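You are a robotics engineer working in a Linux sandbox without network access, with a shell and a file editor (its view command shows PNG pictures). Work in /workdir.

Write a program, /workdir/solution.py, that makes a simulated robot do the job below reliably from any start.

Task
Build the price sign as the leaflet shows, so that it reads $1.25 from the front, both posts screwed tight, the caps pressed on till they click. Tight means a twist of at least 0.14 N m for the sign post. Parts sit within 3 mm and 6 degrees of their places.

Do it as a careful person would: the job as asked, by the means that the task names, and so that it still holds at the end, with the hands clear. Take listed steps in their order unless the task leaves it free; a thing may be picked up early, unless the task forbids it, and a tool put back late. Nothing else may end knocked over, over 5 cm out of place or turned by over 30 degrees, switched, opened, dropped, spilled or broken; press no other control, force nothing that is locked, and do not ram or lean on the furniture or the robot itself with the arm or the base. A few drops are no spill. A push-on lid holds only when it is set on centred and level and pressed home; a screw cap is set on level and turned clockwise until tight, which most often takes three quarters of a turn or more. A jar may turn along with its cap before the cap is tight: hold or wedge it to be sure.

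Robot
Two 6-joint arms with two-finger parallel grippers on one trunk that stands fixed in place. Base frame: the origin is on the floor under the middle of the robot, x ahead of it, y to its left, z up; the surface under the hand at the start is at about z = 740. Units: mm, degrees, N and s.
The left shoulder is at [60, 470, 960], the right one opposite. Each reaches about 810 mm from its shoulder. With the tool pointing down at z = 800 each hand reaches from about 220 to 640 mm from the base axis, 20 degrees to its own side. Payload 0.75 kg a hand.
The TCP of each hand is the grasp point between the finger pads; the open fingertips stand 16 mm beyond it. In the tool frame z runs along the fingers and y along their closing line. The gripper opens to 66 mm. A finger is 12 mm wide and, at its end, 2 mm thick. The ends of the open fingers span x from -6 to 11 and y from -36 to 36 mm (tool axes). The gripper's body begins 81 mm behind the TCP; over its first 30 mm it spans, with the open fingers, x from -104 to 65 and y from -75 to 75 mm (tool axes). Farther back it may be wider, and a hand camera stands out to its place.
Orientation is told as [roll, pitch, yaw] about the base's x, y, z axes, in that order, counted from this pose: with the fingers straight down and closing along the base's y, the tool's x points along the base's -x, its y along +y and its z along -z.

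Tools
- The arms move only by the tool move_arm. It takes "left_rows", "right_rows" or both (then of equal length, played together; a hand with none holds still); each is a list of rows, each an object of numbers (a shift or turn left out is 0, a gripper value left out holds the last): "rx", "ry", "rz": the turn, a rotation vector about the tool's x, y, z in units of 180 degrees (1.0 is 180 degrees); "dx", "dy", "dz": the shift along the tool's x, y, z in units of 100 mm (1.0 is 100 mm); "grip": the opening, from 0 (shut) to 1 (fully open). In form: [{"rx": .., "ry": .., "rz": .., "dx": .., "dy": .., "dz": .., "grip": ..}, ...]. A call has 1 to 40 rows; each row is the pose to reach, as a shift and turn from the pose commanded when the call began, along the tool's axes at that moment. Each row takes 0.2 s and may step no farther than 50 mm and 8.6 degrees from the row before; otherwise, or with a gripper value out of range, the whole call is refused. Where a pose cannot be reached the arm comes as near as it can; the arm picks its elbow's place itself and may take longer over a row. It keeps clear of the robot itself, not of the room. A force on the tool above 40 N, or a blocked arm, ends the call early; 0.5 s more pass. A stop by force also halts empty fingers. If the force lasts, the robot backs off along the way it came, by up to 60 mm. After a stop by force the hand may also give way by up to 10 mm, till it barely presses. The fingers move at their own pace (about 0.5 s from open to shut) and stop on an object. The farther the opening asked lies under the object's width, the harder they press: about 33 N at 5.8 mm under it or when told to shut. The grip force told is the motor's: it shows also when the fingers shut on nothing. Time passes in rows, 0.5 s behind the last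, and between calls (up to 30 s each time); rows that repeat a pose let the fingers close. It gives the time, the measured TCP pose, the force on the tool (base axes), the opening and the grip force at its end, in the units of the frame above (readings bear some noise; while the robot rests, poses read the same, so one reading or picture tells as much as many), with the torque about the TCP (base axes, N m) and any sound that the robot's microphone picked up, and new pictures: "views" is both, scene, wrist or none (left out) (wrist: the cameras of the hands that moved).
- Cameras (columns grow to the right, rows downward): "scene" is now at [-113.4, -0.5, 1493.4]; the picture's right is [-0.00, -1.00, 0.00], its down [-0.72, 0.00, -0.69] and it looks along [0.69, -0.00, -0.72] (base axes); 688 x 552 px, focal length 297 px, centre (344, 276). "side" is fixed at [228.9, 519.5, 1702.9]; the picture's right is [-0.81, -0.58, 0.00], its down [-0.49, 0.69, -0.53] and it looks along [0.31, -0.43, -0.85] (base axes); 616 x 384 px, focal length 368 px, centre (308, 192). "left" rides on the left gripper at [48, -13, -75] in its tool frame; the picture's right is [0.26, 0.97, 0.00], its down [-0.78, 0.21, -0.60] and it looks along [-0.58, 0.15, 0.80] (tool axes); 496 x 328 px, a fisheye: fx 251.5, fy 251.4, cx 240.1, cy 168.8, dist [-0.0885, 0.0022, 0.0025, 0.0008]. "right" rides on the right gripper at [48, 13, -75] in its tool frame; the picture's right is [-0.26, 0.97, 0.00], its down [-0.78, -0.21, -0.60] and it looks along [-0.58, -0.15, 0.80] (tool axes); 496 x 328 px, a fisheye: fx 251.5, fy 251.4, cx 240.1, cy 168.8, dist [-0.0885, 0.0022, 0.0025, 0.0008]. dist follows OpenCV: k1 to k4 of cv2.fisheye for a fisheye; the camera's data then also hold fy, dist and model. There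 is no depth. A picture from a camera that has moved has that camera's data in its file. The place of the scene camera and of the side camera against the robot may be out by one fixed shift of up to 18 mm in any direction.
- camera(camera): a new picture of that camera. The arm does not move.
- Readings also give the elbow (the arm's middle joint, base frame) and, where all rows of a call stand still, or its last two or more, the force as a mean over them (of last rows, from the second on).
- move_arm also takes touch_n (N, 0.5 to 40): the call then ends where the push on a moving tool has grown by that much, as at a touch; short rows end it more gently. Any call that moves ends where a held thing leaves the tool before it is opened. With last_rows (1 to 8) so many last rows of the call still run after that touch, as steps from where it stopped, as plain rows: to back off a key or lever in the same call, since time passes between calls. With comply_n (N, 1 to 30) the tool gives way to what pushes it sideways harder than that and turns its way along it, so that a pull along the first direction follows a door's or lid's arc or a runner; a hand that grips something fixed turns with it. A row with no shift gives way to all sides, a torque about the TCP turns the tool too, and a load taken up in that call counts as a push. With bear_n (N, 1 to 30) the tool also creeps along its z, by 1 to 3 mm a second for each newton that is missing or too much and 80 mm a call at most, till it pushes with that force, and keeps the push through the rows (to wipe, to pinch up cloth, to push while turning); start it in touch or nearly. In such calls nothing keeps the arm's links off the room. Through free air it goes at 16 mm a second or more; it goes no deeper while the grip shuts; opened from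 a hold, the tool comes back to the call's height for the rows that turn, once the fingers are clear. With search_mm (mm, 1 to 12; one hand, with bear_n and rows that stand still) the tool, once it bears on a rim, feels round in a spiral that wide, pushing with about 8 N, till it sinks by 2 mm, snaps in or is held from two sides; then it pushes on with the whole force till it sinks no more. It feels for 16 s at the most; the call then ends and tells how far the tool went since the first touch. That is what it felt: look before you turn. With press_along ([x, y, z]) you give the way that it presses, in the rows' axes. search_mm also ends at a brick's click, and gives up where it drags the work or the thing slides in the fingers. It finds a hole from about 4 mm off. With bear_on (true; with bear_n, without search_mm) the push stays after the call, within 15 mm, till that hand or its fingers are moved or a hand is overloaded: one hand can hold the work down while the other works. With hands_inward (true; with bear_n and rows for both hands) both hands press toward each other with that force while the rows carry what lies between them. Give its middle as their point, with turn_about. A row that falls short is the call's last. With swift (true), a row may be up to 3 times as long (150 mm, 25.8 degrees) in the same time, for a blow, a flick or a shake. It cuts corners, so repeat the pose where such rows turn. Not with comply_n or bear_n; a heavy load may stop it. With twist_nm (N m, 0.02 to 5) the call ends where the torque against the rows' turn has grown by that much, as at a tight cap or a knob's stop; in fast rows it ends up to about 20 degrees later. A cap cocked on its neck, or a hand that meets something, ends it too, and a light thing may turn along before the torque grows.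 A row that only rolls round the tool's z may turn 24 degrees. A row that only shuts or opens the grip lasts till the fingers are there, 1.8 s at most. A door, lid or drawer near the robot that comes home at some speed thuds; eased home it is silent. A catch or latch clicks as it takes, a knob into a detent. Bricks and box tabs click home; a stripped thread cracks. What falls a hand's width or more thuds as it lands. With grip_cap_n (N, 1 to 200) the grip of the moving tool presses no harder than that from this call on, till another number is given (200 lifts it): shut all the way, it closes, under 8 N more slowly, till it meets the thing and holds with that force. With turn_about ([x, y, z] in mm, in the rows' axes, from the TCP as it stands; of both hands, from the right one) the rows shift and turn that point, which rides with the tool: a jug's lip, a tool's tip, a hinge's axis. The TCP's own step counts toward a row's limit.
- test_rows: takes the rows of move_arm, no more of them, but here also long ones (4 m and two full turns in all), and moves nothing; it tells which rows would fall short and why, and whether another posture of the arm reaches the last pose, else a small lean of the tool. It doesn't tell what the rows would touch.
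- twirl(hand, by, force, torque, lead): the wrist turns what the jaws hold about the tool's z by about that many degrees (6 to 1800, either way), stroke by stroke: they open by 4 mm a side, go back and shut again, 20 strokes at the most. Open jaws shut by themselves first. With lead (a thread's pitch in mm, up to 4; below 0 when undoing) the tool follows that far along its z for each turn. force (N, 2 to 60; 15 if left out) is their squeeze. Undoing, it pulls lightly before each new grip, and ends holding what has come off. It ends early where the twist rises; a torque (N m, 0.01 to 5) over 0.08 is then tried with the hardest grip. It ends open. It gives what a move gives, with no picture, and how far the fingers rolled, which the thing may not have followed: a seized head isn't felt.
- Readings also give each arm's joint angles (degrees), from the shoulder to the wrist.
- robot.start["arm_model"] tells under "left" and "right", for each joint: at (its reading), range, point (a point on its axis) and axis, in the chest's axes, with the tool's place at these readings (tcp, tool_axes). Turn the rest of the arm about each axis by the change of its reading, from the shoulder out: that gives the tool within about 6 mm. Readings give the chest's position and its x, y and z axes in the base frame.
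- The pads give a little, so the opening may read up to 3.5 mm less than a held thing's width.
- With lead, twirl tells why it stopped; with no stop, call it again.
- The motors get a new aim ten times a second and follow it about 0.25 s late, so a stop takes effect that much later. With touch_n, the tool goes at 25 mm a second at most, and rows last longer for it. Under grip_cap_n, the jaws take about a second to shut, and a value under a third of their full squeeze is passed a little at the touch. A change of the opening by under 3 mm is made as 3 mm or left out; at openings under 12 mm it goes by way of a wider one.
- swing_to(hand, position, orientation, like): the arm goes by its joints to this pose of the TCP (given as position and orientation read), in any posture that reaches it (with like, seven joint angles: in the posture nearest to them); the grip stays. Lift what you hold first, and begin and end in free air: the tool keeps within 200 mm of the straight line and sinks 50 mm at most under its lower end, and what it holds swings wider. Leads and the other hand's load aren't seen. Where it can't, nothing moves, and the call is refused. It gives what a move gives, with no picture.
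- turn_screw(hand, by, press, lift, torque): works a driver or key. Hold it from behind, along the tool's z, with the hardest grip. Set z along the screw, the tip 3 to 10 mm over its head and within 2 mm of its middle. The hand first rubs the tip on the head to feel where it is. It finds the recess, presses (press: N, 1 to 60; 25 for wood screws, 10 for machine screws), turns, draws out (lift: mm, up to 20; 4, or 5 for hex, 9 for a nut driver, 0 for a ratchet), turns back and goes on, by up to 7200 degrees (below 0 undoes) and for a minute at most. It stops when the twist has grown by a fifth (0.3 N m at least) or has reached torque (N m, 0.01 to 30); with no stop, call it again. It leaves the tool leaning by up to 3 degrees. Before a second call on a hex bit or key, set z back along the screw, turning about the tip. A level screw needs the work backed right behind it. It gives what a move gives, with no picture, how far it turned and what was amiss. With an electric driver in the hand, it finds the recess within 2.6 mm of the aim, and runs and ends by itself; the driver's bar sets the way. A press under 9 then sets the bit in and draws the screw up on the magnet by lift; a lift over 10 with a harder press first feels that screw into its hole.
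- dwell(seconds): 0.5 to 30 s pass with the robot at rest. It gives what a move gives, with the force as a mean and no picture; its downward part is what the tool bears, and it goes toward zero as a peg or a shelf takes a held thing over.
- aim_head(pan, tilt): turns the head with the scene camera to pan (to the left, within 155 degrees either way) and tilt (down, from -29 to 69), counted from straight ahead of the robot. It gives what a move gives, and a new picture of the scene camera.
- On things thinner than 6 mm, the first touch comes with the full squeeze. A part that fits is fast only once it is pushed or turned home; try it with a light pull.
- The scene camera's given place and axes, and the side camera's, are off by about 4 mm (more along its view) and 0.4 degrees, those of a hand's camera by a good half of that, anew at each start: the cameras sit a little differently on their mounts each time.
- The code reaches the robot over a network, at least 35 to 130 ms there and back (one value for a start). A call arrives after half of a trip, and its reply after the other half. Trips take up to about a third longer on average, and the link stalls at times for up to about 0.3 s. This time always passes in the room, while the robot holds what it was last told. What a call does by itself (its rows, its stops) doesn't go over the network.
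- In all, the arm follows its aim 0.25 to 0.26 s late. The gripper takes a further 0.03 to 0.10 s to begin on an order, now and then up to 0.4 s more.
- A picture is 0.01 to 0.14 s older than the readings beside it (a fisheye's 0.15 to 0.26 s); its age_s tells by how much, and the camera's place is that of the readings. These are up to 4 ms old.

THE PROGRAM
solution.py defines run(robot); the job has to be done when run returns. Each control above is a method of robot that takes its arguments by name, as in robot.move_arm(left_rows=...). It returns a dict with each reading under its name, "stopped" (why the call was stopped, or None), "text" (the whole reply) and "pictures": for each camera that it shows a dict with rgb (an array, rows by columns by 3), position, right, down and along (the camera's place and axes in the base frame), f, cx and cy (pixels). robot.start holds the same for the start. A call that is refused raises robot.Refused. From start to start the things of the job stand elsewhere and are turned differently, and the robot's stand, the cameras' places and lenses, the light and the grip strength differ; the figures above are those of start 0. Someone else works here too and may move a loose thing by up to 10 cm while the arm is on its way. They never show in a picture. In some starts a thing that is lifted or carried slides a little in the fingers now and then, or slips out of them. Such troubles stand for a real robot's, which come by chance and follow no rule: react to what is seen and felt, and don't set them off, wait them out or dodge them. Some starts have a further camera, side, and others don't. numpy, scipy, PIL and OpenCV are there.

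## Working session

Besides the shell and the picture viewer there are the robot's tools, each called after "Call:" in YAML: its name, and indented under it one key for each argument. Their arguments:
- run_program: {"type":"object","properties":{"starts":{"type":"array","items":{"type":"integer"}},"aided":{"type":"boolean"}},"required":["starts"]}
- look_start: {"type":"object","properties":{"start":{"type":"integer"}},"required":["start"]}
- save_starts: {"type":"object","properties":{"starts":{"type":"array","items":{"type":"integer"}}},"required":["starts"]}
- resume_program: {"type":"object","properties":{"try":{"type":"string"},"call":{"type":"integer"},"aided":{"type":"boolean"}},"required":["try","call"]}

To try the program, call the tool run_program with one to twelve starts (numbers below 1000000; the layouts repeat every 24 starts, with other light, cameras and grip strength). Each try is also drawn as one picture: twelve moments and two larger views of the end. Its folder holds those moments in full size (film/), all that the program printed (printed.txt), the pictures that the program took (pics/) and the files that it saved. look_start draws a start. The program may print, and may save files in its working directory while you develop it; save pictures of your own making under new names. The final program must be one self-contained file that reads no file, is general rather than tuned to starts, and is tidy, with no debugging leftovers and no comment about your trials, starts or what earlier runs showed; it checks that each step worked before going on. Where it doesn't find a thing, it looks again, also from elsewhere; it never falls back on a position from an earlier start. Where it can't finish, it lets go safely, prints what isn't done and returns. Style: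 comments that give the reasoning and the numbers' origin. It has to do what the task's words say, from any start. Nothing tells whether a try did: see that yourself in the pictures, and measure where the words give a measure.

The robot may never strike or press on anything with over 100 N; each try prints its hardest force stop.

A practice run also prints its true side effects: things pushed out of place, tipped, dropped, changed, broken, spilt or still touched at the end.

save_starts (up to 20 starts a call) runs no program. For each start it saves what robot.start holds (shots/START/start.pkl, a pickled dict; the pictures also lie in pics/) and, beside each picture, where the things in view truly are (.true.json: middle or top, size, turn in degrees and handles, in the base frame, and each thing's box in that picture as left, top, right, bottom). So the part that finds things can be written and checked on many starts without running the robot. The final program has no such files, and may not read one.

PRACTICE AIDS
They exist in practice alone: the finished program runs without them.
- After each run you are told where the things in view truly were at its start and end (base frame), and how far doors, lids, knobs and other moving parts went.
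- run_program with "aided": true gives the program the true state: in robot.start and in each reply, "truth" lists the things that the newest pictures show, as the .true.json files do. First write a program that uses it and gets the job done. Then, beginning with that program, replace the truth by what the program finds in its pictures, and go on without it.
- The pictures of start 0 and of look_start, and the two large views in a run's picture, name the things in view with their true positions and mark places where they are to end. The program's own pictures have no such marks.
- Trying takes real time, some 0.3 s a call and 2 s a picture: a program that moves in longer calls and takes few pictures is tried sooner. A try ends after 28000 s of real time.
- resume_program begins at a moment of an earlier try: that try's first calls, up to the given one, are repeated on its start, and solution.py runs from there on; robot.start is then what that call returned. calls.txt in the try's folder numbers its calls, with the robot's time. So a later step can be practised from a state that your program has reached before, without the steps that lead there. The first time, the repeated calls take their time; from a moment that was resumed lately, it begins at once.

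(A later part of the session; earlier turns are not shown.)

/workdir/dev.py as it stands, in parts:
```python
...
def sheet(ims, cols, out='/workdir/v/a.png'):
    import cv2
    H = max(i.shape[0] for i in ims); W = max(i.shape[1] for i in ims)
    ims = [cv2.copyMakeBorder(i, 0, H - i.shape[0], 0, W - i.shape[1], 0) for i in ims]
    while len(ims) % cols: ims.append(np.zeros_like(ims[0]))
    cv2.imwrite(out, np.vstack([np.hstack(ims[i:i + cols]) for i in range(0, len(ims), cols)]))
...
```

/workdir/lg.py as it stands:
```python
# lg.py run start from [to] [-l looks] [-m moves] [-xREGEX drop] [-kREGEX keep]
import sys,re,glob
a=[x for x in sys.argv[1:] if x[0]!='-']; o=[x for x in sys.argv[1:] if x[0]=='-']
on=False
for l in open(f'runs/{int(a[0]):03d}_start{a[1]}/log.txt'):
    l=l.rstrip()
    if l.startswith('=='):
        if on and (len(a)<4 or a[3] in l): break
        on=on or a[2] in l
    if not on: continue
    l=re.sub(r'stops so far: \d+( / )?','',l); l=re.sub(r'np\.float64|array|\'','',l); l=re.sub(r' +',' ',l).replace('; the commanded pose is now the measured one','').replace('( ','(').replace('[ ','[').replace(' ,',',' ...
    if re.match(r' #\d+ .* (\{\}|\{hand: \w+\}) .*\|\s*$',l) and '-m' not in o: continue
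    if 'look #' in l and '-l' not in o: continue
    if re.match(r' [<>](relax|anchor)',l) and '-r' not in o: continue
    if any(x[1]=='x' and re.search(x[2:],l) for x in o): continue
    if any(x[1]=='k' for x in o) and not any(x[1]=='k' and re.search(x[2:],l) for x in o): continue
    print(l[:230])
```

```bash
cd /workdir && grep -h -i -o "sound[^/]*\|click[^/]*\|heard[^/]*\|thud[^/]*" runs/016_*/log.txt | sort | uniq -c | sort -rn | head; python lg.py 16 24 "right cap" "header" -l -r | cut -c1-200 | head -120
```

```text
      6 click on @ press_cap
      4 heard: snap
      2 heard: snap 
== the right cap #595 t=920.5 cpu=140
 >take #595 t=920.5 (left, cap, ([0., 0., 7.]), 0, 0, est [435.9 467.8 749.5] true@595 [432.0, 460.0, 751.0] yaw 56.0 tilt 0)
 look #598 l: stand 0.90/67 d3.4, head 0.75/40 d0.9, foot 0.97/37 d0.2, cap 0.88/26 d0.1, cap 0.00/25 d0.0
!! #598 t=926.7 the right cap: the cap is not where it was @ press_cap fetch_for fetch take close_in confirm
 >get_clear #598 t=926.7 [(cap, ([436., 468., 740.]))]
 look #600 l: stand 0.92/68 d0.3, head 0.80/37 d0.3, foot 0.96/40 d0.1, cap 0.89/27 d0.2
 look #601 r: base 1.00/73 d0.1, Trail 0.74/146 d0.1, Grail 0.84/265 d0.4, tile 0.94/19 d0.0, tile 0.80/35 d0.1, tile 0.71/25 d0.0, post 0.93/30 d0.1, post 0.82/35 d0.0, tile 0.64/23 d0.1, pt 0.40/22 
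 <search #601 t=928.4 (cap, True, est [457.2 551. 749.5] true@601 [455.0, 543.0, 751.0] yaw 56.0 tilt 0)
 >peer #601 t=928.4 [457.17 551. 740. ]
 look #604 l: cap 0.94/17 d0.8, base 0.00/20 d0.0
 >peer #604 t=932.9 [457.12 551.03 740. ]
 look #607 l: stand 0.86/37 d0.7, head 0.83/27 d0.6, tile 0.86/18 d0.4, cap 0.86/14 d1.0, post 0.87/33 d0.6, base 0.30/87 d0.9, Trail 0.66/78 d0.6, Grail 0.28/26 d0.9
 >peer #607 t=937.9 [457.45 551.52 739.98]
 look #610 l: base 0.81/36 d3.6, stand 0.99/88 d3.1, head 0.99/100 d0.2, foot 1.00/65 d0.3, Trail 0.36/25 d1.4, cap 0.65/17 d1.1, post 0.59/34 d0.7
 >take #610 t=941.8 (left, cap, ([0., 0., 7.]), 0, 0, est [457.9 551.6 749.5] true@610 [455.0, 543.0, 751.0] yaw 56.0 tilt 0)
 look #613 l: head 0.97/28 d1.8, cap 0.93/24 d0.3, stand 0.47/17 d0.2
 look #616 l: cap 0.97/29 d0.6
 <clasp #620 t=955.3 (cap, 18.7, 32.7)
 look #623 l: stand 1.00/35 d1.7, foot 0.93/25 d0.9, cap* 0.76/14 d1.6
 <take #623 t=958.0 (18.7, [1.28 -0.25 -1.28 0.29 1.87 -0.04])
 <watch #625 t=969.6 (([-0.81, -141.31, 72.7 ]), ([-0.02, 0.88, -0.47]))
 look #627 l: base 1.00/61 d2.6, stand 0.98/89 d0.7, head 0.71/79 d0.3, Grail 0.80/81 d0.8, foot 1.00/43 d0.1, cap 1.00/15 d0.1, cap* 0.55/14 d0.2
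 look #628 r: Grail 0.82/210 d2.7, tile 0.83/33 d0.7, tile 0.99/27 d0.1, post 0.94/36 d0.4, Trail 0.68/30 d0.2, tile 0.82/34 d1.9, tile 0.70/38 d0.0, pt 0.43/23 d0.4, post 0.40/30 d0.6
 >enter #629 t=974.0 left cap 10.0 5
 look #631 l: base 0.98/62 d0.6, stand 0.97/94 d1.2, head 0.83/96 d0.2, Grail 0.83/74 d0.3, foot 1.00/49 d0.0, cap 1.00/17 d0.1, cap* 0.64/14 d0.2
 look #632 r: Grail 0.82/209 d0.3, tile 0.75/33 d0.1, tile 0.99/27 d0.0, tile 0.83/36 d0.2, post 0.97/36 d0.1, Trail 0.62/30 d0.2, tile 0.66/37 d0.0, pt 0.47/27 d0.4, post 0.37/34 d0.4
 check_hold #632 [-0.47 0.05 17.51 -0.20 -0.46 -0.18] sd [0.74 0.36 1.57] F [4.3, -3.0, 3.4] w 18.7
 slide #633 [0.02 0.25 16.86 -0.20 -0.16 0.00] sd F [-13.3, 11.2, -3.1] w 18.7
 slide #634 [-0.03 -0.64 10.94 -0.20 -0.16 0.12] sd F [-5.5, 3.6, 5.1] w 18.7
 look #636 l: base 1.00/66 d0.6, stand 0.97/94 d0.2, head 0.79/77 d0.4, Grail 0.84/68 d0.2, foot 1.00/45 d0.1, cap* 0.71/14 d0.0, cap 0.94/17 d0.0
 look #637 r: Grail 0.82/212 d0.2, tile 0.74/33 d0.2, tile 1.00/23 d0.0, tile 0.77/38 d0.2, post 0.87/36 d0.1, Trail 0.63/36 d0.2, tile 0.70/38 d0.0, pt 0.58/24 d0.3, post 0.42/32 d0.4
 check_hold #637 [-0.19 -0.46 11.25 -0.21 -0.09 0.13] sd [0.78 0.36 1.71] F [-6.2, 3.1, 5.9] w 18.7
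 slide #638 [0.41 1.42 19.12 -0.02 -0.01 0.19] sd F [-10.9, 9.8, -3.2] w 18.7
 look #640 l: base 0.97/65 d0.4, stand 0.99/92 d0.6, head 0.87/79 d0.2, Grail 0.82/72 d0.2, foot 1.00/43 d0.1, cap 1.00/18 d0.0, cap* 0.60/14 d0.2
 look #641 r: Grail 0.83/213 d0.2, tile 0.77/36 d0.0, tile 1.00/27 d0.0, tile 0.73/38 d0.0, post 0.88/38 d0.1, Trail 0.60/38 d0.1, tile 0.61/37 d0.1, pt 0.65/27 d0.2, post 0.38/32 d0.3
 check_hold #641 [0.12 1.65 19.50 0.01 0.23 0.24] sd [0.85 0.37 1.85] F [-11.3, 10.4, -3.2] w 18.7
 slide #642 [-0.32 0.85 14.58 0.10 0.11 0.17] sd F [14.6, -12.8, 0.7] w 18.7
 slide #643 [-0.35 0.49 14.78 0.10 0.11 0.17] sd F [9.5, -7.5, -0.2] w 18.7
 slide #644 [0.32 0.23 14.69 0.00 -0.10 0.07] sd F [13.2, -10.8, 0.8] w 18.7
 slide #645 [1.32 -0.15 11.06 -0.09 -0.62 -0.31] sd F [5.3, -5.0, 13.4] w 18.9
 look #647 l: base 1.00/63 d0.5, stand 0.98/95 d0.6, Grail 0.85/65 d0.2, foot 0.99/49 d0.1, cap* 0.71/14 d1.5, head 0.88/85 d0.6
 look #648 r: Grail 0.81/205 d0.2, tile 0.78/38 d0.0, tile 0.99/26 d0.0, tile 0.79/39 d0.0, pt 0.71/28 d0.1, post 0.86/35 d0.1, Trail 0.58/43 d0.2, tile 0.66/36 d0.1, post 0.41/32 d0.2
 check_hold #648 [0.08 -0.21 11.94 -0.16 1.49 -0.26] sd [0.69 0.35 1.63] F [5.6, -4.8, 13.3] w 18.9
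 slide #649 [-0.36 1.05 16.95 -0.08 -0.09 0.28] sd F [15.0, -12.0, 0.1] w 18.9
 look #651 l: base 0.98/57 d0.6, stand 0.98/92 d0.8, head 0.82/86 d0.2, Grail 0.86/70 d0.3, foot 0.97/45 d0.1, cap 0.93/14 d0.0, cap* 0.64/14 d0.1
 look #652 r: Grail 0.84/208 d0.2, tile 0.81/36 d0.1, tile 1.00/24 d0.0, tile 0.75/42 d0.1, post 0.94/36 d0.1, Trail 0.61/41 d0.2, tile 0.65/37 d0.0, pt 0.71/26 d0.2, post 0.48/33 d0.3
 check_hold #652 [-0.58 1.29 17.10 -0.05 -0.22 0.34] sd [0.82 0.36 1.81] F [14.5, -11.8, 0.6] w 18.9
 slide #653 [-0.09 1.06 16.37 0.15 -0.23 0.15] sd F [-8.4, 8.3, -0.9] w 18.9
 slide #654 [0.85 -0.32 13.98 -0.15 -0.13 -0.17] sd F [-11.0, 11.2, -1.7] w 18.9
 slide #655 [3.18 -0.34 12.46 -0.16 -0.84 0.15] sd F [-3.6, 3.2, 10.3] w 18.7
 look #657 l: base 1.00/57 d0.4, stand 0.97/92 d0.4, head 0.87/82 d0.2, Grail 0.86/67 d0.3, foot 0.99/47 d0.1, cap* 0.71/14 d0.8
 look #658 r: Grail 0.83/210 d0.2, tile 0.74/36 d0.1, tile 1.00/25 d0.0, tile 0.74/39 d0.1, pt 0.78/27 d0.1, post 0.86/32 d0.0, Trail 0.55/45 d0.2, tile 0.69/34 d0.1, post 0.53/32 d0.2
 check_hold #658 [2.24 -0.22 12.54 -0.09 0.32 0.18] sd [0.90 0.37 1.93] F [-2.8, 2.5, 11.8] w 18.7
 slide #659 [2.99 0.30 16.21 -0.09 -0.39 0.19] sd F [13.8, -11.2, -1.0] w 18.7
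 look #661 l: base 1.00/53 d0.3, stand 0.98/93 d0.2, head 0.84/79 d0.1, Grail 0.89/70 d0.2, foot 0.95/47 d0.0, cap* 0.61/18 d1.8
 look #662 r: Grail 0.80/211 d0.2, tile 0.74/36 d0.2, tile 1.00/25 d0.1, tile 0.80/40 d0.2, pt 0.72/28 d0.2, post 0.95/40 d0.1, Trail 0.65/48 d0.1, tile 0.63/36 d0.0, post 0.50/32 d0.2
 check_hold #662 [1.60 0.26 17.52 -0.12 2.61 0.24] sd [0.87 0.35 1.78] F [12.0, -11.0, -2.2] w 18.7
 slide #663 [0.81 0.95 12.83 0.05 -0.02 0.20] sd F [12.8, -11.6, 0.8] w 18.7
 slide #664 [0.06 1.33 13.21 0.15 -0.12 0.21] sd F [13.1, -12.2, -0.2] w 18.7
 slide #665 [-0.06 1.14 13.42 0.05 -0.13 -0.00] sd F [11.6, -9.8, -0.9] w 18.7
 slide #666 [-0.21 -0.32 8.53 -0.24 -0.33 -0.21] sd F [1.8, -1.8, 12.3] w 18.7
 look #668 l: base 1.00/55 d0.8, stand 0.96/90 d0.3, head 0.84/79 d0.5, Grail 0.92/62 d0.3, foot 1.00/46 d0.0, cap* 0.76/17 d0.9
 look #669 r: Grail 0.81/212 d0.1, tile 0.77/39 d0.0, tile 1.00/24 d0.1, tile 0.76/40 d0.0, pt 0.73/28 d0.1, post 0.86/33 d0.0, Trail 0.60/49 d0.1, tile 0.70/34 d0.0, post 0.42/33 d0.2
 check_hold #669 [-0.99 -0.43 9.36 -0.34 1.68 -0.15] sd [0.65 0.32 1.39] F [2.1, -1.6, 12.8] w 18.7
 slide #670 [-0.69 0.23 17.48 0.03 -0.03 0.03] sd F [10.2, -8.7, -0.6] w 18.7
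 look #672 l: base 1.00/49 d0.5, rack 0.97/31 d0.3, stand 0.99/90 d0.4, head 0.87/82 d0.3, Grail 0.90/69 d0.3, foot 0.97/48 d0.0, cap* 0.70/17 d0.2
 look #673 r: Grail 0.83/213 d0.2, tile 0.81/39 d0.0, tile 1.00/25 d0.0, tile 0.75/41 d0.1, pt 0.76/30 d0.0, post 0.83/41 d0.0, Trail 0.55/49 d0.1, tile 0.63/32 d0.1, post 0.49/30 d0.2
 check_hold #673 [-0.82 0.34 17.80 0.10 1.25 0.02] sd [0.64 0.31 1.32] F [8.9, -9.1, -0.3] w 18.7
 slide #674 [0.36 0.31 15.54 -0.10 0.13 0.04] sd F [12.2, -11.3, 0.4] w 18.7
 slide #675 [2.32 0.01 12.58 -0.02 -0.87 0.10] sd F [-0.4, 0.8, 13.0] w 18.7
 look #677 l: base 1.00/44 d0.6, rack 0.99/47 d0.3, stand 0.98/88 d0.3, head 0.92/80 d0.2, Grail 0.90/69 d0.2, foot 0.97/48 d0.1, cap* 0.61/19 d0.7
 look #678 r: Grail 0.82/214 d0.1, tile 0.71/39 d0.0, tile 0.99/25 d0.0, tile 0.72/42 d0.0, pt 0.70/29 d0.0, post 0.83/35 d0.0, Trail 0.54/51 d0.1, tile 0.66/32 d0.0, post 0.40/32 d0.2
 check_hold #678 [1.64 0.28 11.77 0.15 4.27 0.12] sd [0.56 0.29 0.98] F [0.0, 0.1, 13.4] w 18.7
 slide #679 [0.59 0.53 17.67 -0.03 -0.28 0.05] sd F [11.6, -9.8, -1.0] w 18.7
 look #681 l: base 1.00/37 d0.5, rack 0.99/93 d0.7, stand 0.98/89 d0.5, head 0.89/78 d0.2, Grail 0.97/68 d0.2, foot 0.94/49 d0.1, cap* 0.72/18 d0.5, tile 0.54/15 d0.1
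 look #682 r: Grail 0.82/212 d0.1, tile 0.80/40 d0.1, tile 0.99/25 d0.1, tile 0.74/40 d0.1, pt 0.74/27 d0.1, post 0.89/42 d0.1, Trail 0.53/50 d0.1, tile 0.63/34 d0.0, cap* 0.72/18 d2.5, post 0.40/34 d
 check_hold #682 [0.62 0.83 15.30 -0.17 13.27 0.10] sd [0.40 0.28 0.30] F [10.1, -9.6, -0.9] w 18.7
 slide #683 [-0.01 -1.24 15.65 -0.14 -0.35 -0.28] sd F [9.3, -9.2, -0.7] w 18.7
 slide #684 [0.58 -0.91 12.89 0.13 -0.15 -0.24] sd F [-7.3, 6.0, -0.6] w 18.7
 slide #685 [1.51 -1.22 13.20 0.04 -0.04 -0.10] sd F [-3.1, 3.6, 1.8] w 18.7
 slide #686 [2.69 -1.01 9.42 -0.06 -0.84 -0.01] sd F [-0.2, -0.3, 10.5] w 18.7
 look #688 l: rack 0.96/214 d1.2, stand 0.99/64 d0.5, head 0.83/59 d0.1, Grail 0.94/70 d0.2, foot 0.95/35 d0.0, tile 0.57/47 d0.1, cap* 0.64/24 d0.5
 look #689 r: Grail 0.83/212 d0.3, tile 0.84/38 d0.1, tile 1.00/26 d0.0, tile 0.76/39 d0.1, cap* 0.78/18 d0.2, post 0.82/33 d0.0, Trail 0.58/49 d0.1, tile 0.65/35 d0.1, pt 0.69/26 d0.0, post 0.54/31 d
 check_hold #689 [1.65 -0.70 9.10 -0.08 3.17 0.06] sd [0.51 0.30 0.25] F [0.8, -1.1, 11.1] w 18.7
 slide #690 [1.16 -0.75 18.77 -0.18 0.04 0.21] sd F [8.9, -8.8, -1.9] w 18.7
 look #692 l: rack 0.97/228 d0.3, stand 0.99/70 d0.8, head 0.91/60 d0.1, Grail 0.97/69 d0.3, foot 0.97/36 d0.1, tile 0.73/23 d0.2, post 0.71/21 d0.2, tile 0.56/48 d0.1, cap* 0.47/23 d0.9
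 look #693 r: Grail 0.84/212 d0.1, tile 0.84/38 d0.0, tile 1.00/26 d0.0, tile 0.81/40 d0.0, pt 0.82/26 d0.1, cap* 0.84/19 d0.4, post 0.86/42 d0.0, Trail 0.52/51 d0.1, tile 0.65/34 d0.0, post 0.33/35 d
 check_hold #693 [0.61 -0.72 19.39 -0.06 0.95 0.19] sd [0.45 0.27 0.24] F [8.6, -7.9, -1.5] w 18.7
 slide #694 [0.81 0.13 16.06 -0.00 -0.06 0.43] sd F [8.5, -8.0, -1.6] w 18.7
 slide #695 [0.04 0.28 14.34 0.00 -0.06 0.43] sd F [9.2, -7.5, -2.1] w 18.7
 slide #696 [1.19 0.27 8.70 -0.01 -0.75 0.56] sd F [0.0, 0.0, 11.3] w 18.7
 look #698 l: rack 0.96/237 d0.5, stand 1.00/67 d0.2, head 0.79/59 d0.3, Grail 0.95/70 d0.2, foot 0.95/34 d0.0, tile 0.75/25 d0.2, tile 0.62/47 d0.0, cap* 0.59/23 d0.9
 look #699 r: Grail 0.84/210 d0.1, tile 0.84/38 d0.0, tile 1.00/26 d0.0, tile 0.78/38 d0.1, pt 0.73/26 d0.0, cap* 0.90/20 d0.5, post 0.85/34 d0.0, Trail 0.53/51 d0.1, tile 0.63/33 d0.0, post 0.39/32 d
 check_hold #699 [0.54 0.19 8.73 0.10 1.42 0.50] sd [0.44 0.28 0.23] F [0.3, 0.3, 11.9] w 18.7
 slide #700 [-0.52 0.71 18.24 -0.02 -0.40 0.46] sd F [7.1, -7.8, -1.8] w 18.7
 look #702 l: rack 0.95/245 d0.2, stand 0.99/61 d0.2, head 0.92/57 d0.2, Grail 0.95/71 d0.1, foot 0.94/33 d0.0, tile 0.87/41 d0.2, post 0.77/18 d0.2, tile 0.56/45 d0.0, cap* 0.30/23 d0.6
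 look #703 r: Grail 0.83/211 d0.1, tile 0.85/36 d0.0, tile 1.00/27 d0.0, tile 0.80/39 d0.0, tile 0.73/31 d0.0, pt 0.73/26 d0.0, cap* 0.81/16 d0.2, post 0.89/43 d0.0, Trail 0.64/49 d0.1, post 0.37/34 d
 check_hold #703 [-0.53 0.81 18.37 0.09 0.59 0.46] sd [0.55 0.34 0.38] F [4.5, -5.3, -3.5] w 18.7
 slide #704 [-1.93 -0.20 11.93 -0.06 0.15 -0.23] sd F [0.0, 0.3, 2.1] w 18.7
 slide #705 [-0.07 -0.11 13.81 0.26 0.04 -0.30] sd F [-3.4, 3.5, 1.9] w 18.7
 slide #706 [2.65 0.17 10.22 0.07 -0.65 -0.18] sd F [-1.4, 2.1, 10.1] w 18.7
 look #708 l: rack 0.95/240 d0.2, stand 0.96/56 d0.0, head 0.82/56 d0.3, Grail 0.93/73 d0.0, foot 0.94/29 d0.0, tile 0.83/39 d0.1, tile 0.70/48 d0.1, cap* 0.40/23 d1.0
 look #709 r: Grail 0.82/213 d0.1, tile 0.76/38 d0.0, tile 1.00/26 d0.0, tile 0.76/39 d0.0, cap* 0.82/17 d0.3, post 0.88/35 d0.0, Trail 0.60/51 d0.1, tile 0.61/29 d0.0, pt 0.66/26 d0.0, post 0.44/35 d
 check_hold #709 [2.43 0.06 10.07 0.22 0.90 -0.15] sd [0.54 0.39 0.36] F [-3.0, 1.6, 10.6] w 18.7
 slide #710 [1.38 -0.56 20.00 -0.20 -0.30 -0.44] sd F [7.5, -7.0, -2.5] w 18.7
 look #712 l: rack 0.96/244 d0.7, stand 0.99/57 d0.4, head 0.82/53 d0.2, Grail 0.95/67 d0.2, foot 0.94/30 d0.1, tile 0.80/42 d0.2, post 0.88/22 d0.1, tile 0.55/48 d0.0, cap* 0.16/27 d0.8
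 look #713 r: Grail 0.81/213 d0.0, tile 0.78/39 d0.0, tile 1.00/26 d0.0, tile 0.79/39 d0.0, pt 0.75/26 d0.0, cap* 0.86/21 d0.3, post 0.92/40 d0.0, Trail 0.62/53 d0.1, tile 0.69/28 d0.0, post 0.23/35 d
 check_hold #713 [0.89 -0.38 20.18 -0.13 0.68 -0.46] sd [0.56 0.43 0.32] F [7.5, -6.8, -2.9] w 18.7
 slide #714 [2.16 -0.10 13.75 -0.03 0.07 -0.10] sd F [0.7, -0.6, 4.1] w 18.7
 slide #715 [1.64 -0.05 14.44 -0.20 -0.41 0.28] sd F [6.9, -7.4, -3.2] w 18.7
 slide #716 [2.02 0.25 9.62 0.11 -0.43 -0.25] sd F [-2.8, 3.2, 10.1] w 18.6
 look #718 l: rack 0.95/239 d0.7, stand 0.99/55 d0.1, head 0.92/55 d0.1, Grail 0.94/73 d0.2, foot 0.96/30 d0.0, tile 0.86/40 d0.1, tile 0.62/47 d0.1, cap* 0.40/25 d0.3
 look #719 r: Grail 0.82/215 d0.0, tile 0.78/38 d0.0, tile 1.00/26 d0.0, tile 0.80/39 d0.0, cap* 0.89/18 d0.3, post 0.88/33 d0.0, Trail 0.63/53 d0.1, tile 0.65/30 d0.0, pt 0.68/25 d0.0, post 0.42/35 d
 check_hold #719 [1.75 0.21 9.24 0.34 0.92 -0.29] sd [0.57 0.48 0.36] F [-3.9, 4.1, 11.0] w 18.6
 slide #720 [2.76 1.26 19.67 0.06 -0.26 0.14] sd F [7.8, -6.8, -2.7] w 18.6
 look #722 l: rack 0.94/237 d0.1, stand 0.99/49 d0.3, head 0.83/51 d0.1, Grail 0.95/68 d0.1, foot 0.97/25 d0.0, tile 0.81/42 d0.2, post 0.73/21 d0.1, tile 0.68/46 d0.0, cap* 0.04/24 d0.5
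 look #723 r: Grail 0.82/214 d0.0, tile 0.81/40 d0.1, tile 0.99/27 d0.0, tile 0.80/39 d0.0, tile 0.73/28 d0.0, pt 0.76/26 d0.0, cap* 0.79/18 d0.2, post 0.88/41 d0.0, Trail 0.65/54 d0.1, post 0.27/35 d
 check_hold #723 [2.64 1.34 20.08 0.32 0.57 0.12] sd [0.61 0.51 0.35] F [8.5, -6.9, -2.7] w 18.6
 slide #724 [-0.43 -0.66 16.01 0.15 -0.03 0.01] sd F [8.2, -7.7, -2.0] w 18.6
 slide #725 [-0.95 -0.47 15.55 -0.08 -0.23 -0.08] sd F [7.1, -9.2, -2.3] w 18.6
```

```bash
cd /workdir && grep -B3 -A4 "heard" runs/016_*/log.txt | grep -v "look #" | cut -c1-330 | sed 's/runs\/016_//'
```

```text
start24/log.txt-     check_hold #730 [-0.51 0.50 4.88 0.25 -0.28 -0.15] sd [0.53 0.36 0.21] F [0.5, -1.6, 4.1] w 18.6
start24/log.txt- >press #731 t=1076.0 ('left', 24, array([478.89, 120.15, 912.73]), [-9.3, 8.7, 3.0])
start24/log.txt:  #734 t=1078.7 move_arm left {} -> p[473.9, 114.4, 909.3] F[0.7, -0.3, 16.8] T[-0.33, -0.23, -0.13] w18.6 | heard: snap
start24/log.txt- >relax #739 t=1083.8 ('left', array([ 44.5 ,  21.1 , 100.52, -29.03,  22.08,  38.31]), 'F', [6.4, -5.7, 26.5], 'T', [-0.17, -0.27, -0.11], 'w', 18.6)
start24/log.txt- <press #740 t=1084.8 (False, array([477.22, 121.73, 910.42]))
start24/log.txt- >relax #740 t=1084.8 ('left', array([ 44.55,  21.11, 100.44, -28.7 ,  22.21,  37.95]), 'F', [1.4, -0.8, -8.3], 'T', [-0.17, -0.23, -0.11], 'w', 18.6)
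start24/log.txt- >press_on #743 t=1088.9 ('cap', 0, 48)
--
start24/log.txt-  #812 t=1167.4 move_arm left {} -> p[267.6, 195.3, 912.7] F[-0.3, 2.6, 18.8] T[-0.18, -0.21, -0.04] w19.0 | stops so far: 1, the hardest at 40 N
start24/log.txt-  #813 t=1168.2 move_arm left {} -> p[267.6, 195.3, 912.7] F[-1.6, 5.1, 19.1] T[-0.1, -0.11, -0.05] w19.0 | stops so far: 1, the hardest at 40 N
start24/log.txt-  #814 t=1169.3 move_arm left {} -> p[267.6, 195.2, 912.7] F[-2.1, 4.9, 19.4] T[-0.12, -0.13, 0.0] w19.0 | stops so far: 1, the hardest at 40 N
start24/log.txt:  #815 t=1170.1 move_arm left {} -> p[268.1, 195.8, 911.5] F[6.0, -6.2, 30.7] T[0.13, 0.19, 0.04] w19.0 | heard: snap / stops so far: 1, the hardest at 40 N
start24/log.txt-  #816 t=1171.1 move_arm left {} -> p[268.1, 195.8, 911.3] F[5.3, -6.0, 29.8] T[0.13, 0.2, 0.04] w19.0 | stops so far: 1, the hardest at 40 N
start24/log.txt- >relax #816 t=1171.1 ('left', array([ 53.53,   2.81, 116.28,  -1.46,  58.69,   9.38]), 'F', [5.3, -6.0, 29.8], 'T', [0.13, 0.2, 0.04], 'w', 19.0)
start24/log.txt-  #817 t=1172.0 move_arm left {} -> p[267.9, 195.6, 911.3] F[1.3, -3.8, -2.1] T[0.14, 0.03, 0.02] w19.0 | stops so far: 1, the hardest at 40 N
start24/log.txt- <press #817 t=1172.0 (False, array([271.6 , 196.82, 911.6 ]))
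--
start30/log.txt-     check_hold #619 [-0.43 0.72 4.31 0.26 0.10 0.17] sd [0.43 0.39 0.61] F [5.8, -4.4, 3.1] w 18.5
start30/log.txt- >press #620 t=891.1 ('left', 24, array([471.57, 105.56, 912.54]), [10.0, -8.4, 5.7])
start30/log.txt:  #627 t=897.2 move_arm left {} -> p[473.1, 106.1, 911.8] F[0.3, -0.3, 24.8] T[0.09, 0.18, 0.01] w18.5 | heard: snap
start30/log.txt- >relax #628 t=898.1 ('left', array([40.91, 42.68, 52.8 ,  1.3 , 83.18,  9.86]), 'F', [0.2, -0.7, 25.3], 'T', [0.09, 0.15, 0.02], 'w', 18.5)
start30/log.txt- <press #629 t=898.9 (False, array([471.66, 105.45, 911.28]))
start30/log.txt- >relax #629 t=898.9 ('left', array([40.94, 42.6 , 52.92,  1.28, 83.05,  9.88]), 'F', [13.2, -13.1, 3.2], 'T', [0.35, 0.17, 0.02], 'w', 18.5)
start30/log.txt- >press_on #632 t=902.5 ('cap', 0, 48)
--
start34/log.txt-     check_hold #895 [-0.41 -0.81 4.01 -0.01 -0.96 -0.24] sd [0.32 0.30 0.33] F [1.5, -1.0, 1.5] w 19.0
start34/log.txt- >press #896 t=1136.7 ('left', 24, array([464.91, 104.85, 914.21]), [-11.0, 9.5, -1.9])
start34/log.txt:  #903 t=1142.6 move_arm left {} -> p[467.9, 103.6, 912.3] F[-5.9, 5.3, 22.8] T[-0.12, -0.18, 0.03] w19.0 | heard: snap
start34/log.txt- >relax #904 t=1143.6 ('left', array([42.14, 39.22, 59.06, -0.58, 77.25,  8.64]), 'F', [-4.6, 4.7, 23.4], 'T', [-0.12, -0.18, -0.02], 'w', 19.0)
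start34/log.txt- <press #905 t=1144.3 (False, array([464.5 , 104.77, 911.4 ]))
start34/log.txt- >relax #905 t=1144.3 ('left', array([42.18, 39.24, 58.99, -0.67, 77.32,  8.5 ]), 'F', [-0.3, -0.7, -1.4], 'T', [-0.03, 0.07, -0.03], 'w', 19.0)
start34/log.txt- >press_on #908 t=1147.8 ('cap', 0, 48)
--
start38/log.txt- >press_on #706 t=1009.4 ('cap', 0, 48)
start38/log.txt- >press #712 t=1020.4 ('left', 48, array([480.73, 122.87, 934.73]), [3.7, -3.2, 2.8])
start38/log.txt:  #720 t=1027.9 move_arm left {} -> p[477.9, 125.8, 930.2] F[-8.2, 6.9, 24.4] T[-0.29, -0.18, 0.02] w7.7 | heard: snap
start38/log.txt-  #725 t=1032.7 move_arm left {} -> p[478.8, 126.1, 930.4] F[3.8, -4.0, 4.9] T[0.08, 0.0, -0.01] w7.9 | stops so far: 1, the hardest at 47 N / stopped in row 1 (left hand): the force on the tool passed its limit at 47 N (the readings are from after the stop); the commanded pose is now the measured one
start38/log.txt- >anchor #725 t=1032.7 ('left', array([  40.19,   42.5 ,   49.58,   -2.17,   89.23, -139.65]))
start38/log.txt-  #726 t=1033.5 swing_to left {'hand': 'left'} -> p[479.2, 126.7, 931.3] F[3.0, -2.1, 0.9] T[0.08, 0.22, 0.01] w7.9 | stops so far: 1, the hardest at 47 N
start38/log.txt- <anchor #726 t=1033.5 [  40.14   42.54   49.35   -2.24   89.49 -139.7 ]
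--
start38/log.txt-  #820 t=1138.2 move_arm left {} -> p[264.6, 157.3, 913.2] F[-4.1, 5.7, 5.3] T[-0.2, -0.09, 0.02] w18.5 | stops so far: 3, the hardest at 47 N
start38/log.txt-  #821 t=1139.2 move_arm left {} -> p[264.7, 157.3, 913.2] F[-3.6, 5.3, 4.6] T[-0.18, -0.06, 0.04] w18.5 | stops so far: 3, the hardest at 47 N
start38/log.txt-  #822 t=1140.0 move_arm left {} -> p[264.6, 157.2, 913.0] F[2.0, -2.0, 19.0] T[0.14, 0.25, 0.04] w18.5 | stops so far: 3, the hardest at 47 N
start38/log.txt:  #823 t=1141.0 move_arm left {} -> p[264.6, 157.6, 912.0] F[2.6, -2.2, 17.3] T[0.09, 0.19, -0.01] w18.5 | heard: snap / stops so far: 3, the hardest at 47 N
start38/log.txt-  #824 t=1141.8 move_arm left {} -> p[264.2, 158.3, 912.1] F[4.7, -8.8, 13.9] T[0.08, 0.1, 0.0] w18.5 | stops so far: 3, the hardest at 47 N
start38/log.txt-  #825 t=1142.9 move_arm left {} -> p[264.2, 158.3, 912.1] F[4.9, -8.6, 15.2] T[0.12, 0.1, 0.1] w18.5 | stops so far: 3, the hardest at 47 N
start38/log.txt-  #826 t=1143.7 move_arm left {} -> p[264.3, 158.2, 912.1] F[-3.1, 5.3, 23.9] T[-0.12, -0.07, 0.01] w18.5 | stops so far: 3, the hardest at 47 N
start38/log.txt-  #827 t=1144.7 move_arm left {} -> p[264.3, 158.1, 912.0] F[-2.2, 5.2, 25.0] T[-0.16, -0.11, -0.01] w18.5 | stops so far: 3, the hardest at 47 N
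```

```bash
cd /workdir && cat > t41.py <<'EOF'
import sys, cv2, numpy as np
from dev import sheet
d=sys.argv[1]; ims=[]
import glob
for n in sys.argv[2:]:
    f=glob.glob(f'runs/{d}/dbg/{int(n):04d}_*.jpg')[0]; im=cv2.imread(f); cv2.putText(im,f.split('/')[-1],(5,20),0,.7,(255,255,255),2); ims.append(im)
sheet(ims,2)
EOF
python t41.py 016_start24 616 623 631 632 681 682
```

```text
(no output)
```

View /workdir/v/a.png

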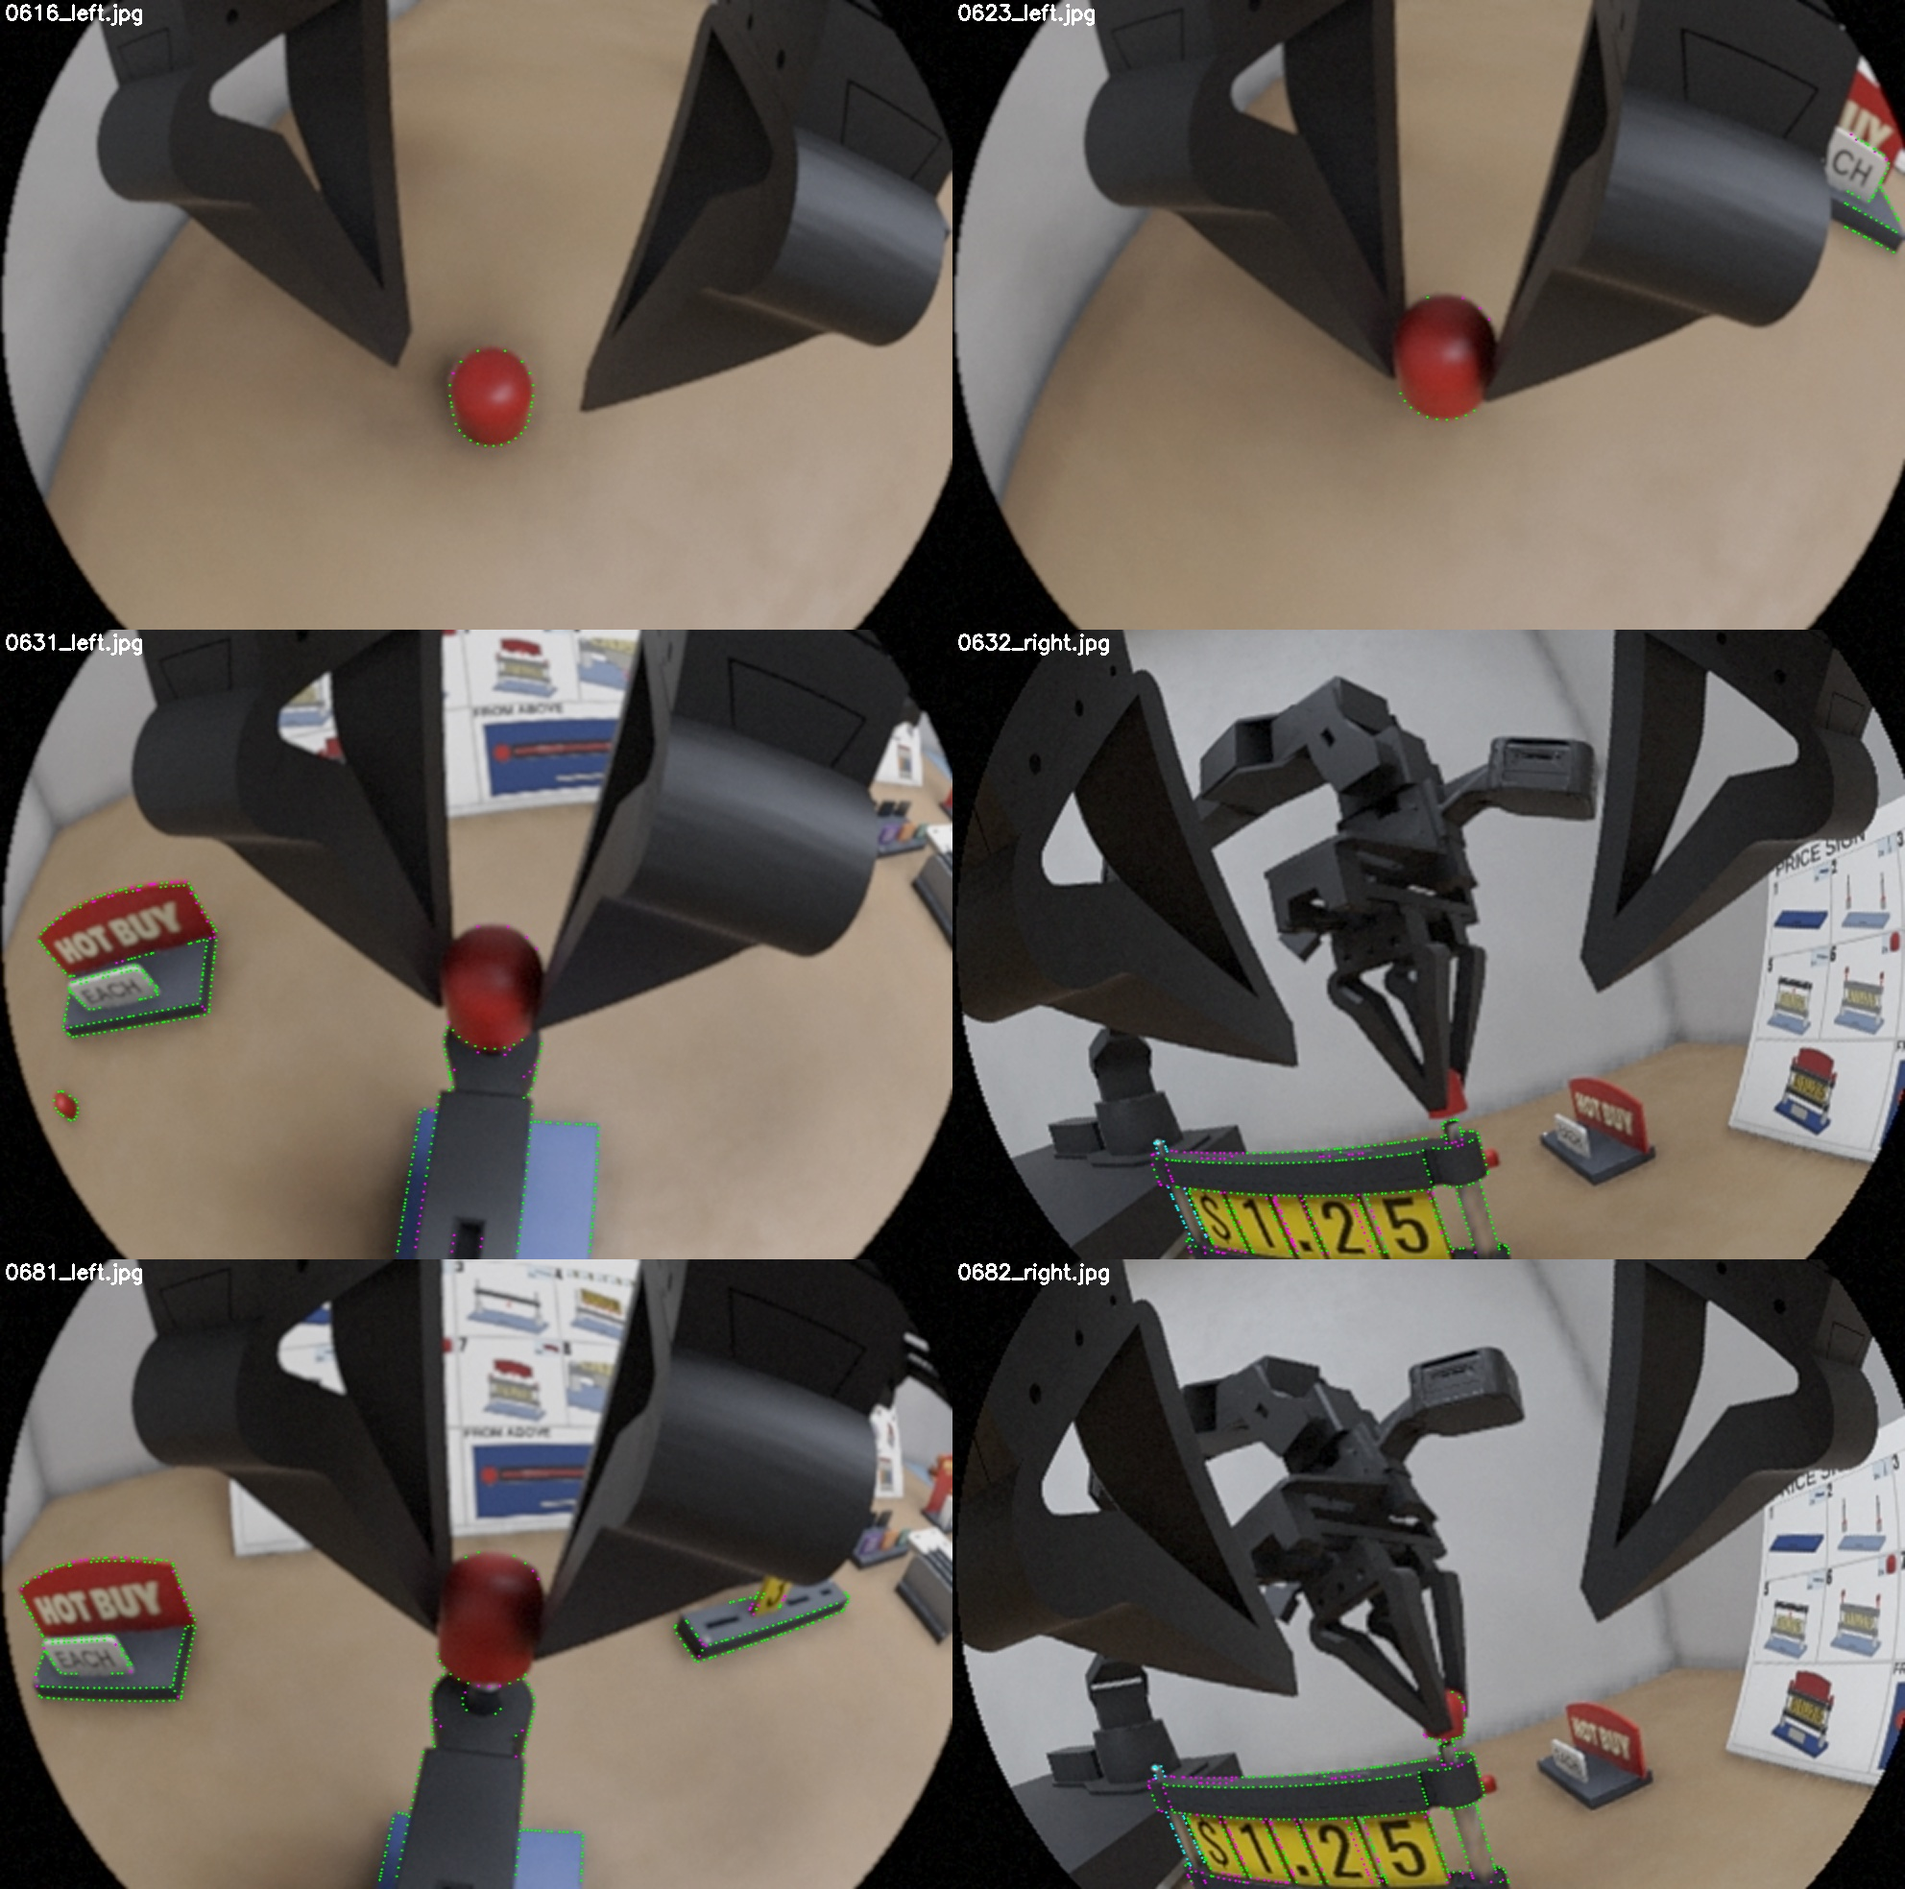

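```bash
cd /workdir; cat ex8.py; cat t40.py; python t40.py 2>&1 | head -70
```

```text
def run(robot):
    r = Recorder(robot); R = Rig(r); L, Q = R.left, R.right; out = []
    R.swing(L, joints('left', pose((420, 200, 1000), tool_axes(-30)))); R.swing(Q, joints('right', pose((400, -200, 1000), tool_axes(60, 40))))
    def go(tag, *offs):
        rows = {}
        for a in (L, Q):
            Ts = [shifted(a.command, np.array(o, float)) for o in offs]; rows[a.hand + '_rows'] = [row_of(a.command, T) for T in Ts]; a.command = Ts[-1]
        R.call('move_arm', **rows); keep(tag)
    def keep(tag): out.append((tag, r.clock, [(a.q.copy(), joints(a.hand, a.command), read_pose(R.reply, a.hand), a.command, R.reply[a.hand + '_joint angles'], R.reply[a.hand + '_contact_force']) for a in (L, Q)]))
    keep('0')
    for i in range(10): go('same', (0, 0, 0))
    for i in range(4): R.call('dwell', seconds=0.7); keep('dwell')
    for i in range(5): go('same8', *[(0, 0, 0)] * 8)
    for i in range(10): go('fast', (0, 0, 25), (0, 0, 25), (0, 0, 0))
    for i in range(6): go('slow', (0, 0, 25), (0, 0, 25), *[(0, 0, z) for z in (12, 6, 4, 3, 2, 1.5, 1, .5, 0)])
    for i in range(20): go('down', (0, 0, -0.4))
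    for i in range(20): go('side', (0, 0.5, 0))
    for i in range(8): go('tiny', (0, 0.02, 0))
    pickle.dump(out, open('out.pkl', 'wb'))
from dev import *; exec(source())
O=pickle.load(open(sys.argv[1]+'/out.pkl','rb')); ims=[]; tags=[o[0] for o in O]; c=np.cumsum([0]+[a!=b for a,b in zip(tags,tags[1:])])%2
for k in (0,1):
    P=np.array([o[2][k][2][:3,3]-o[2][k][3][:3,3] for o in O]); W=np.array([turn_of(o[2][k][2][:3,:3]@o[2][k][3][:3,:3].T) for o in O]); F=np.array([o[2][k][5] for o in O])
    for j in range(3): ims.append(scatter(np.arange(len(O)),P[:,j],None,(np.median(P[:,j])-6,np.median(P[:,j])+6),c=c,title=f'{k} pos-cmd {"xyz"[j]}',line=True,W=500,H=200))
    for j in range(3): ims.append(scatter(np.arange(len(O)),W[:,j],None,(np.median(W[:,j])-1.2,np.median(W[:,j])+1.2),c=c,title=f'{k} rot {"xyz"[j]}',line=True,W=500,H=200))
sheet(ims,3)
for o in O[18:31]: print(o[0],o[2][0][0],np.delete(o[2][0][4],2),o[2][0][5])
Traceback (most recent call last):
  File "/workdir/t40.py", line 2, in <module>
    O=pickle.load(open(sys.argv[1]+'/out.pkl','rb')); ims=[]; tags=[o[0] for o in O]; c=np.cumsum([0]+[a!=b for a,b in zip(tags,tags[1:])])%2
                       ~~~~~~~~^^^
IndexError: list index out of range
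```

```bash
cd /workdir && python t40.py runs/017_start41 | head -14
```

```text
same8 [36.95 17.94 76.51 -0.04 85.25  7.25] [37.  18.  76.5 -0.1 85.2  7.2] [-2.2, 1.4, 0.2]
same8 [36.95 17.94 76.53 -0.04 85.24  7.25] [37.  18.  76.5 -0.1 85.2  7.2] [-1.7, 1.4, 0.0]
fast [36.95 17.95 76.21 -0.06 85.35  7.26] [37.  18.  76.2 -0.1 85.4  7.2] [3.4, -2.5, 3.1]
fast [36.96 17.96 76.03 -0.06 85.51  7.26] [37.  18.  76.  -0.1 85.6  7.2] [2.4, -2.8, 4.0]
fast [36.98 18.01 75.91 -0.1  85.29  7.19] [37.  18.  75.9 -0.1 85.3  7.2] [1.4, -1.8, 2.8]
fast [36.96 17.97 76.02 -0.09 85.31  7.17] [37.  18.  76.  -0.1 85.4  7.2] [1.7, -2.0, 2.2]
fast [36.96 18.02 75.91 -0.08 85.48  7.17] [37.  18.  75.9 -0.1 85.5  7.1] [2.3, -2.2, 3.0]
fast [36.86 17.96 75.77 -0.1  85.48  6.97] [36.9 18.  75.7 -0.1 85.6  7. ] [1.3, -1.3, 3.2]
fast [36.85 18.   76.11 -0.06 85.39  6.95] [36.9 18.  76.1 -0.1 85.5  7. ] [3.5, -3.1, 3.3]
fast [36.88 18.02 76.4  -0.12 85.39  6.99] [36.9 18.  76.4 -0.1 85.4  7. ] [5.5, -3.8, 3.1]
fast [36.88 17.99 76.18 -0.14 85.54  6.99] [36.9 18.  76.1 -0.1 85.6  7. ] [4.5, -3.4, 3.2]
fast [36.87 17.99 76.43 -0.07 84.98  6.97] [36.9 18.  76.4 -0.1 85.1  7. ] [2.5, -0.8, 2.9]
slow [36.91 18.   76.07 -0.16 85.44  7.02] [36.9 18.  76.1 -0.1 85.4  7. ] [1.1, -0.3, 3.2]
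```

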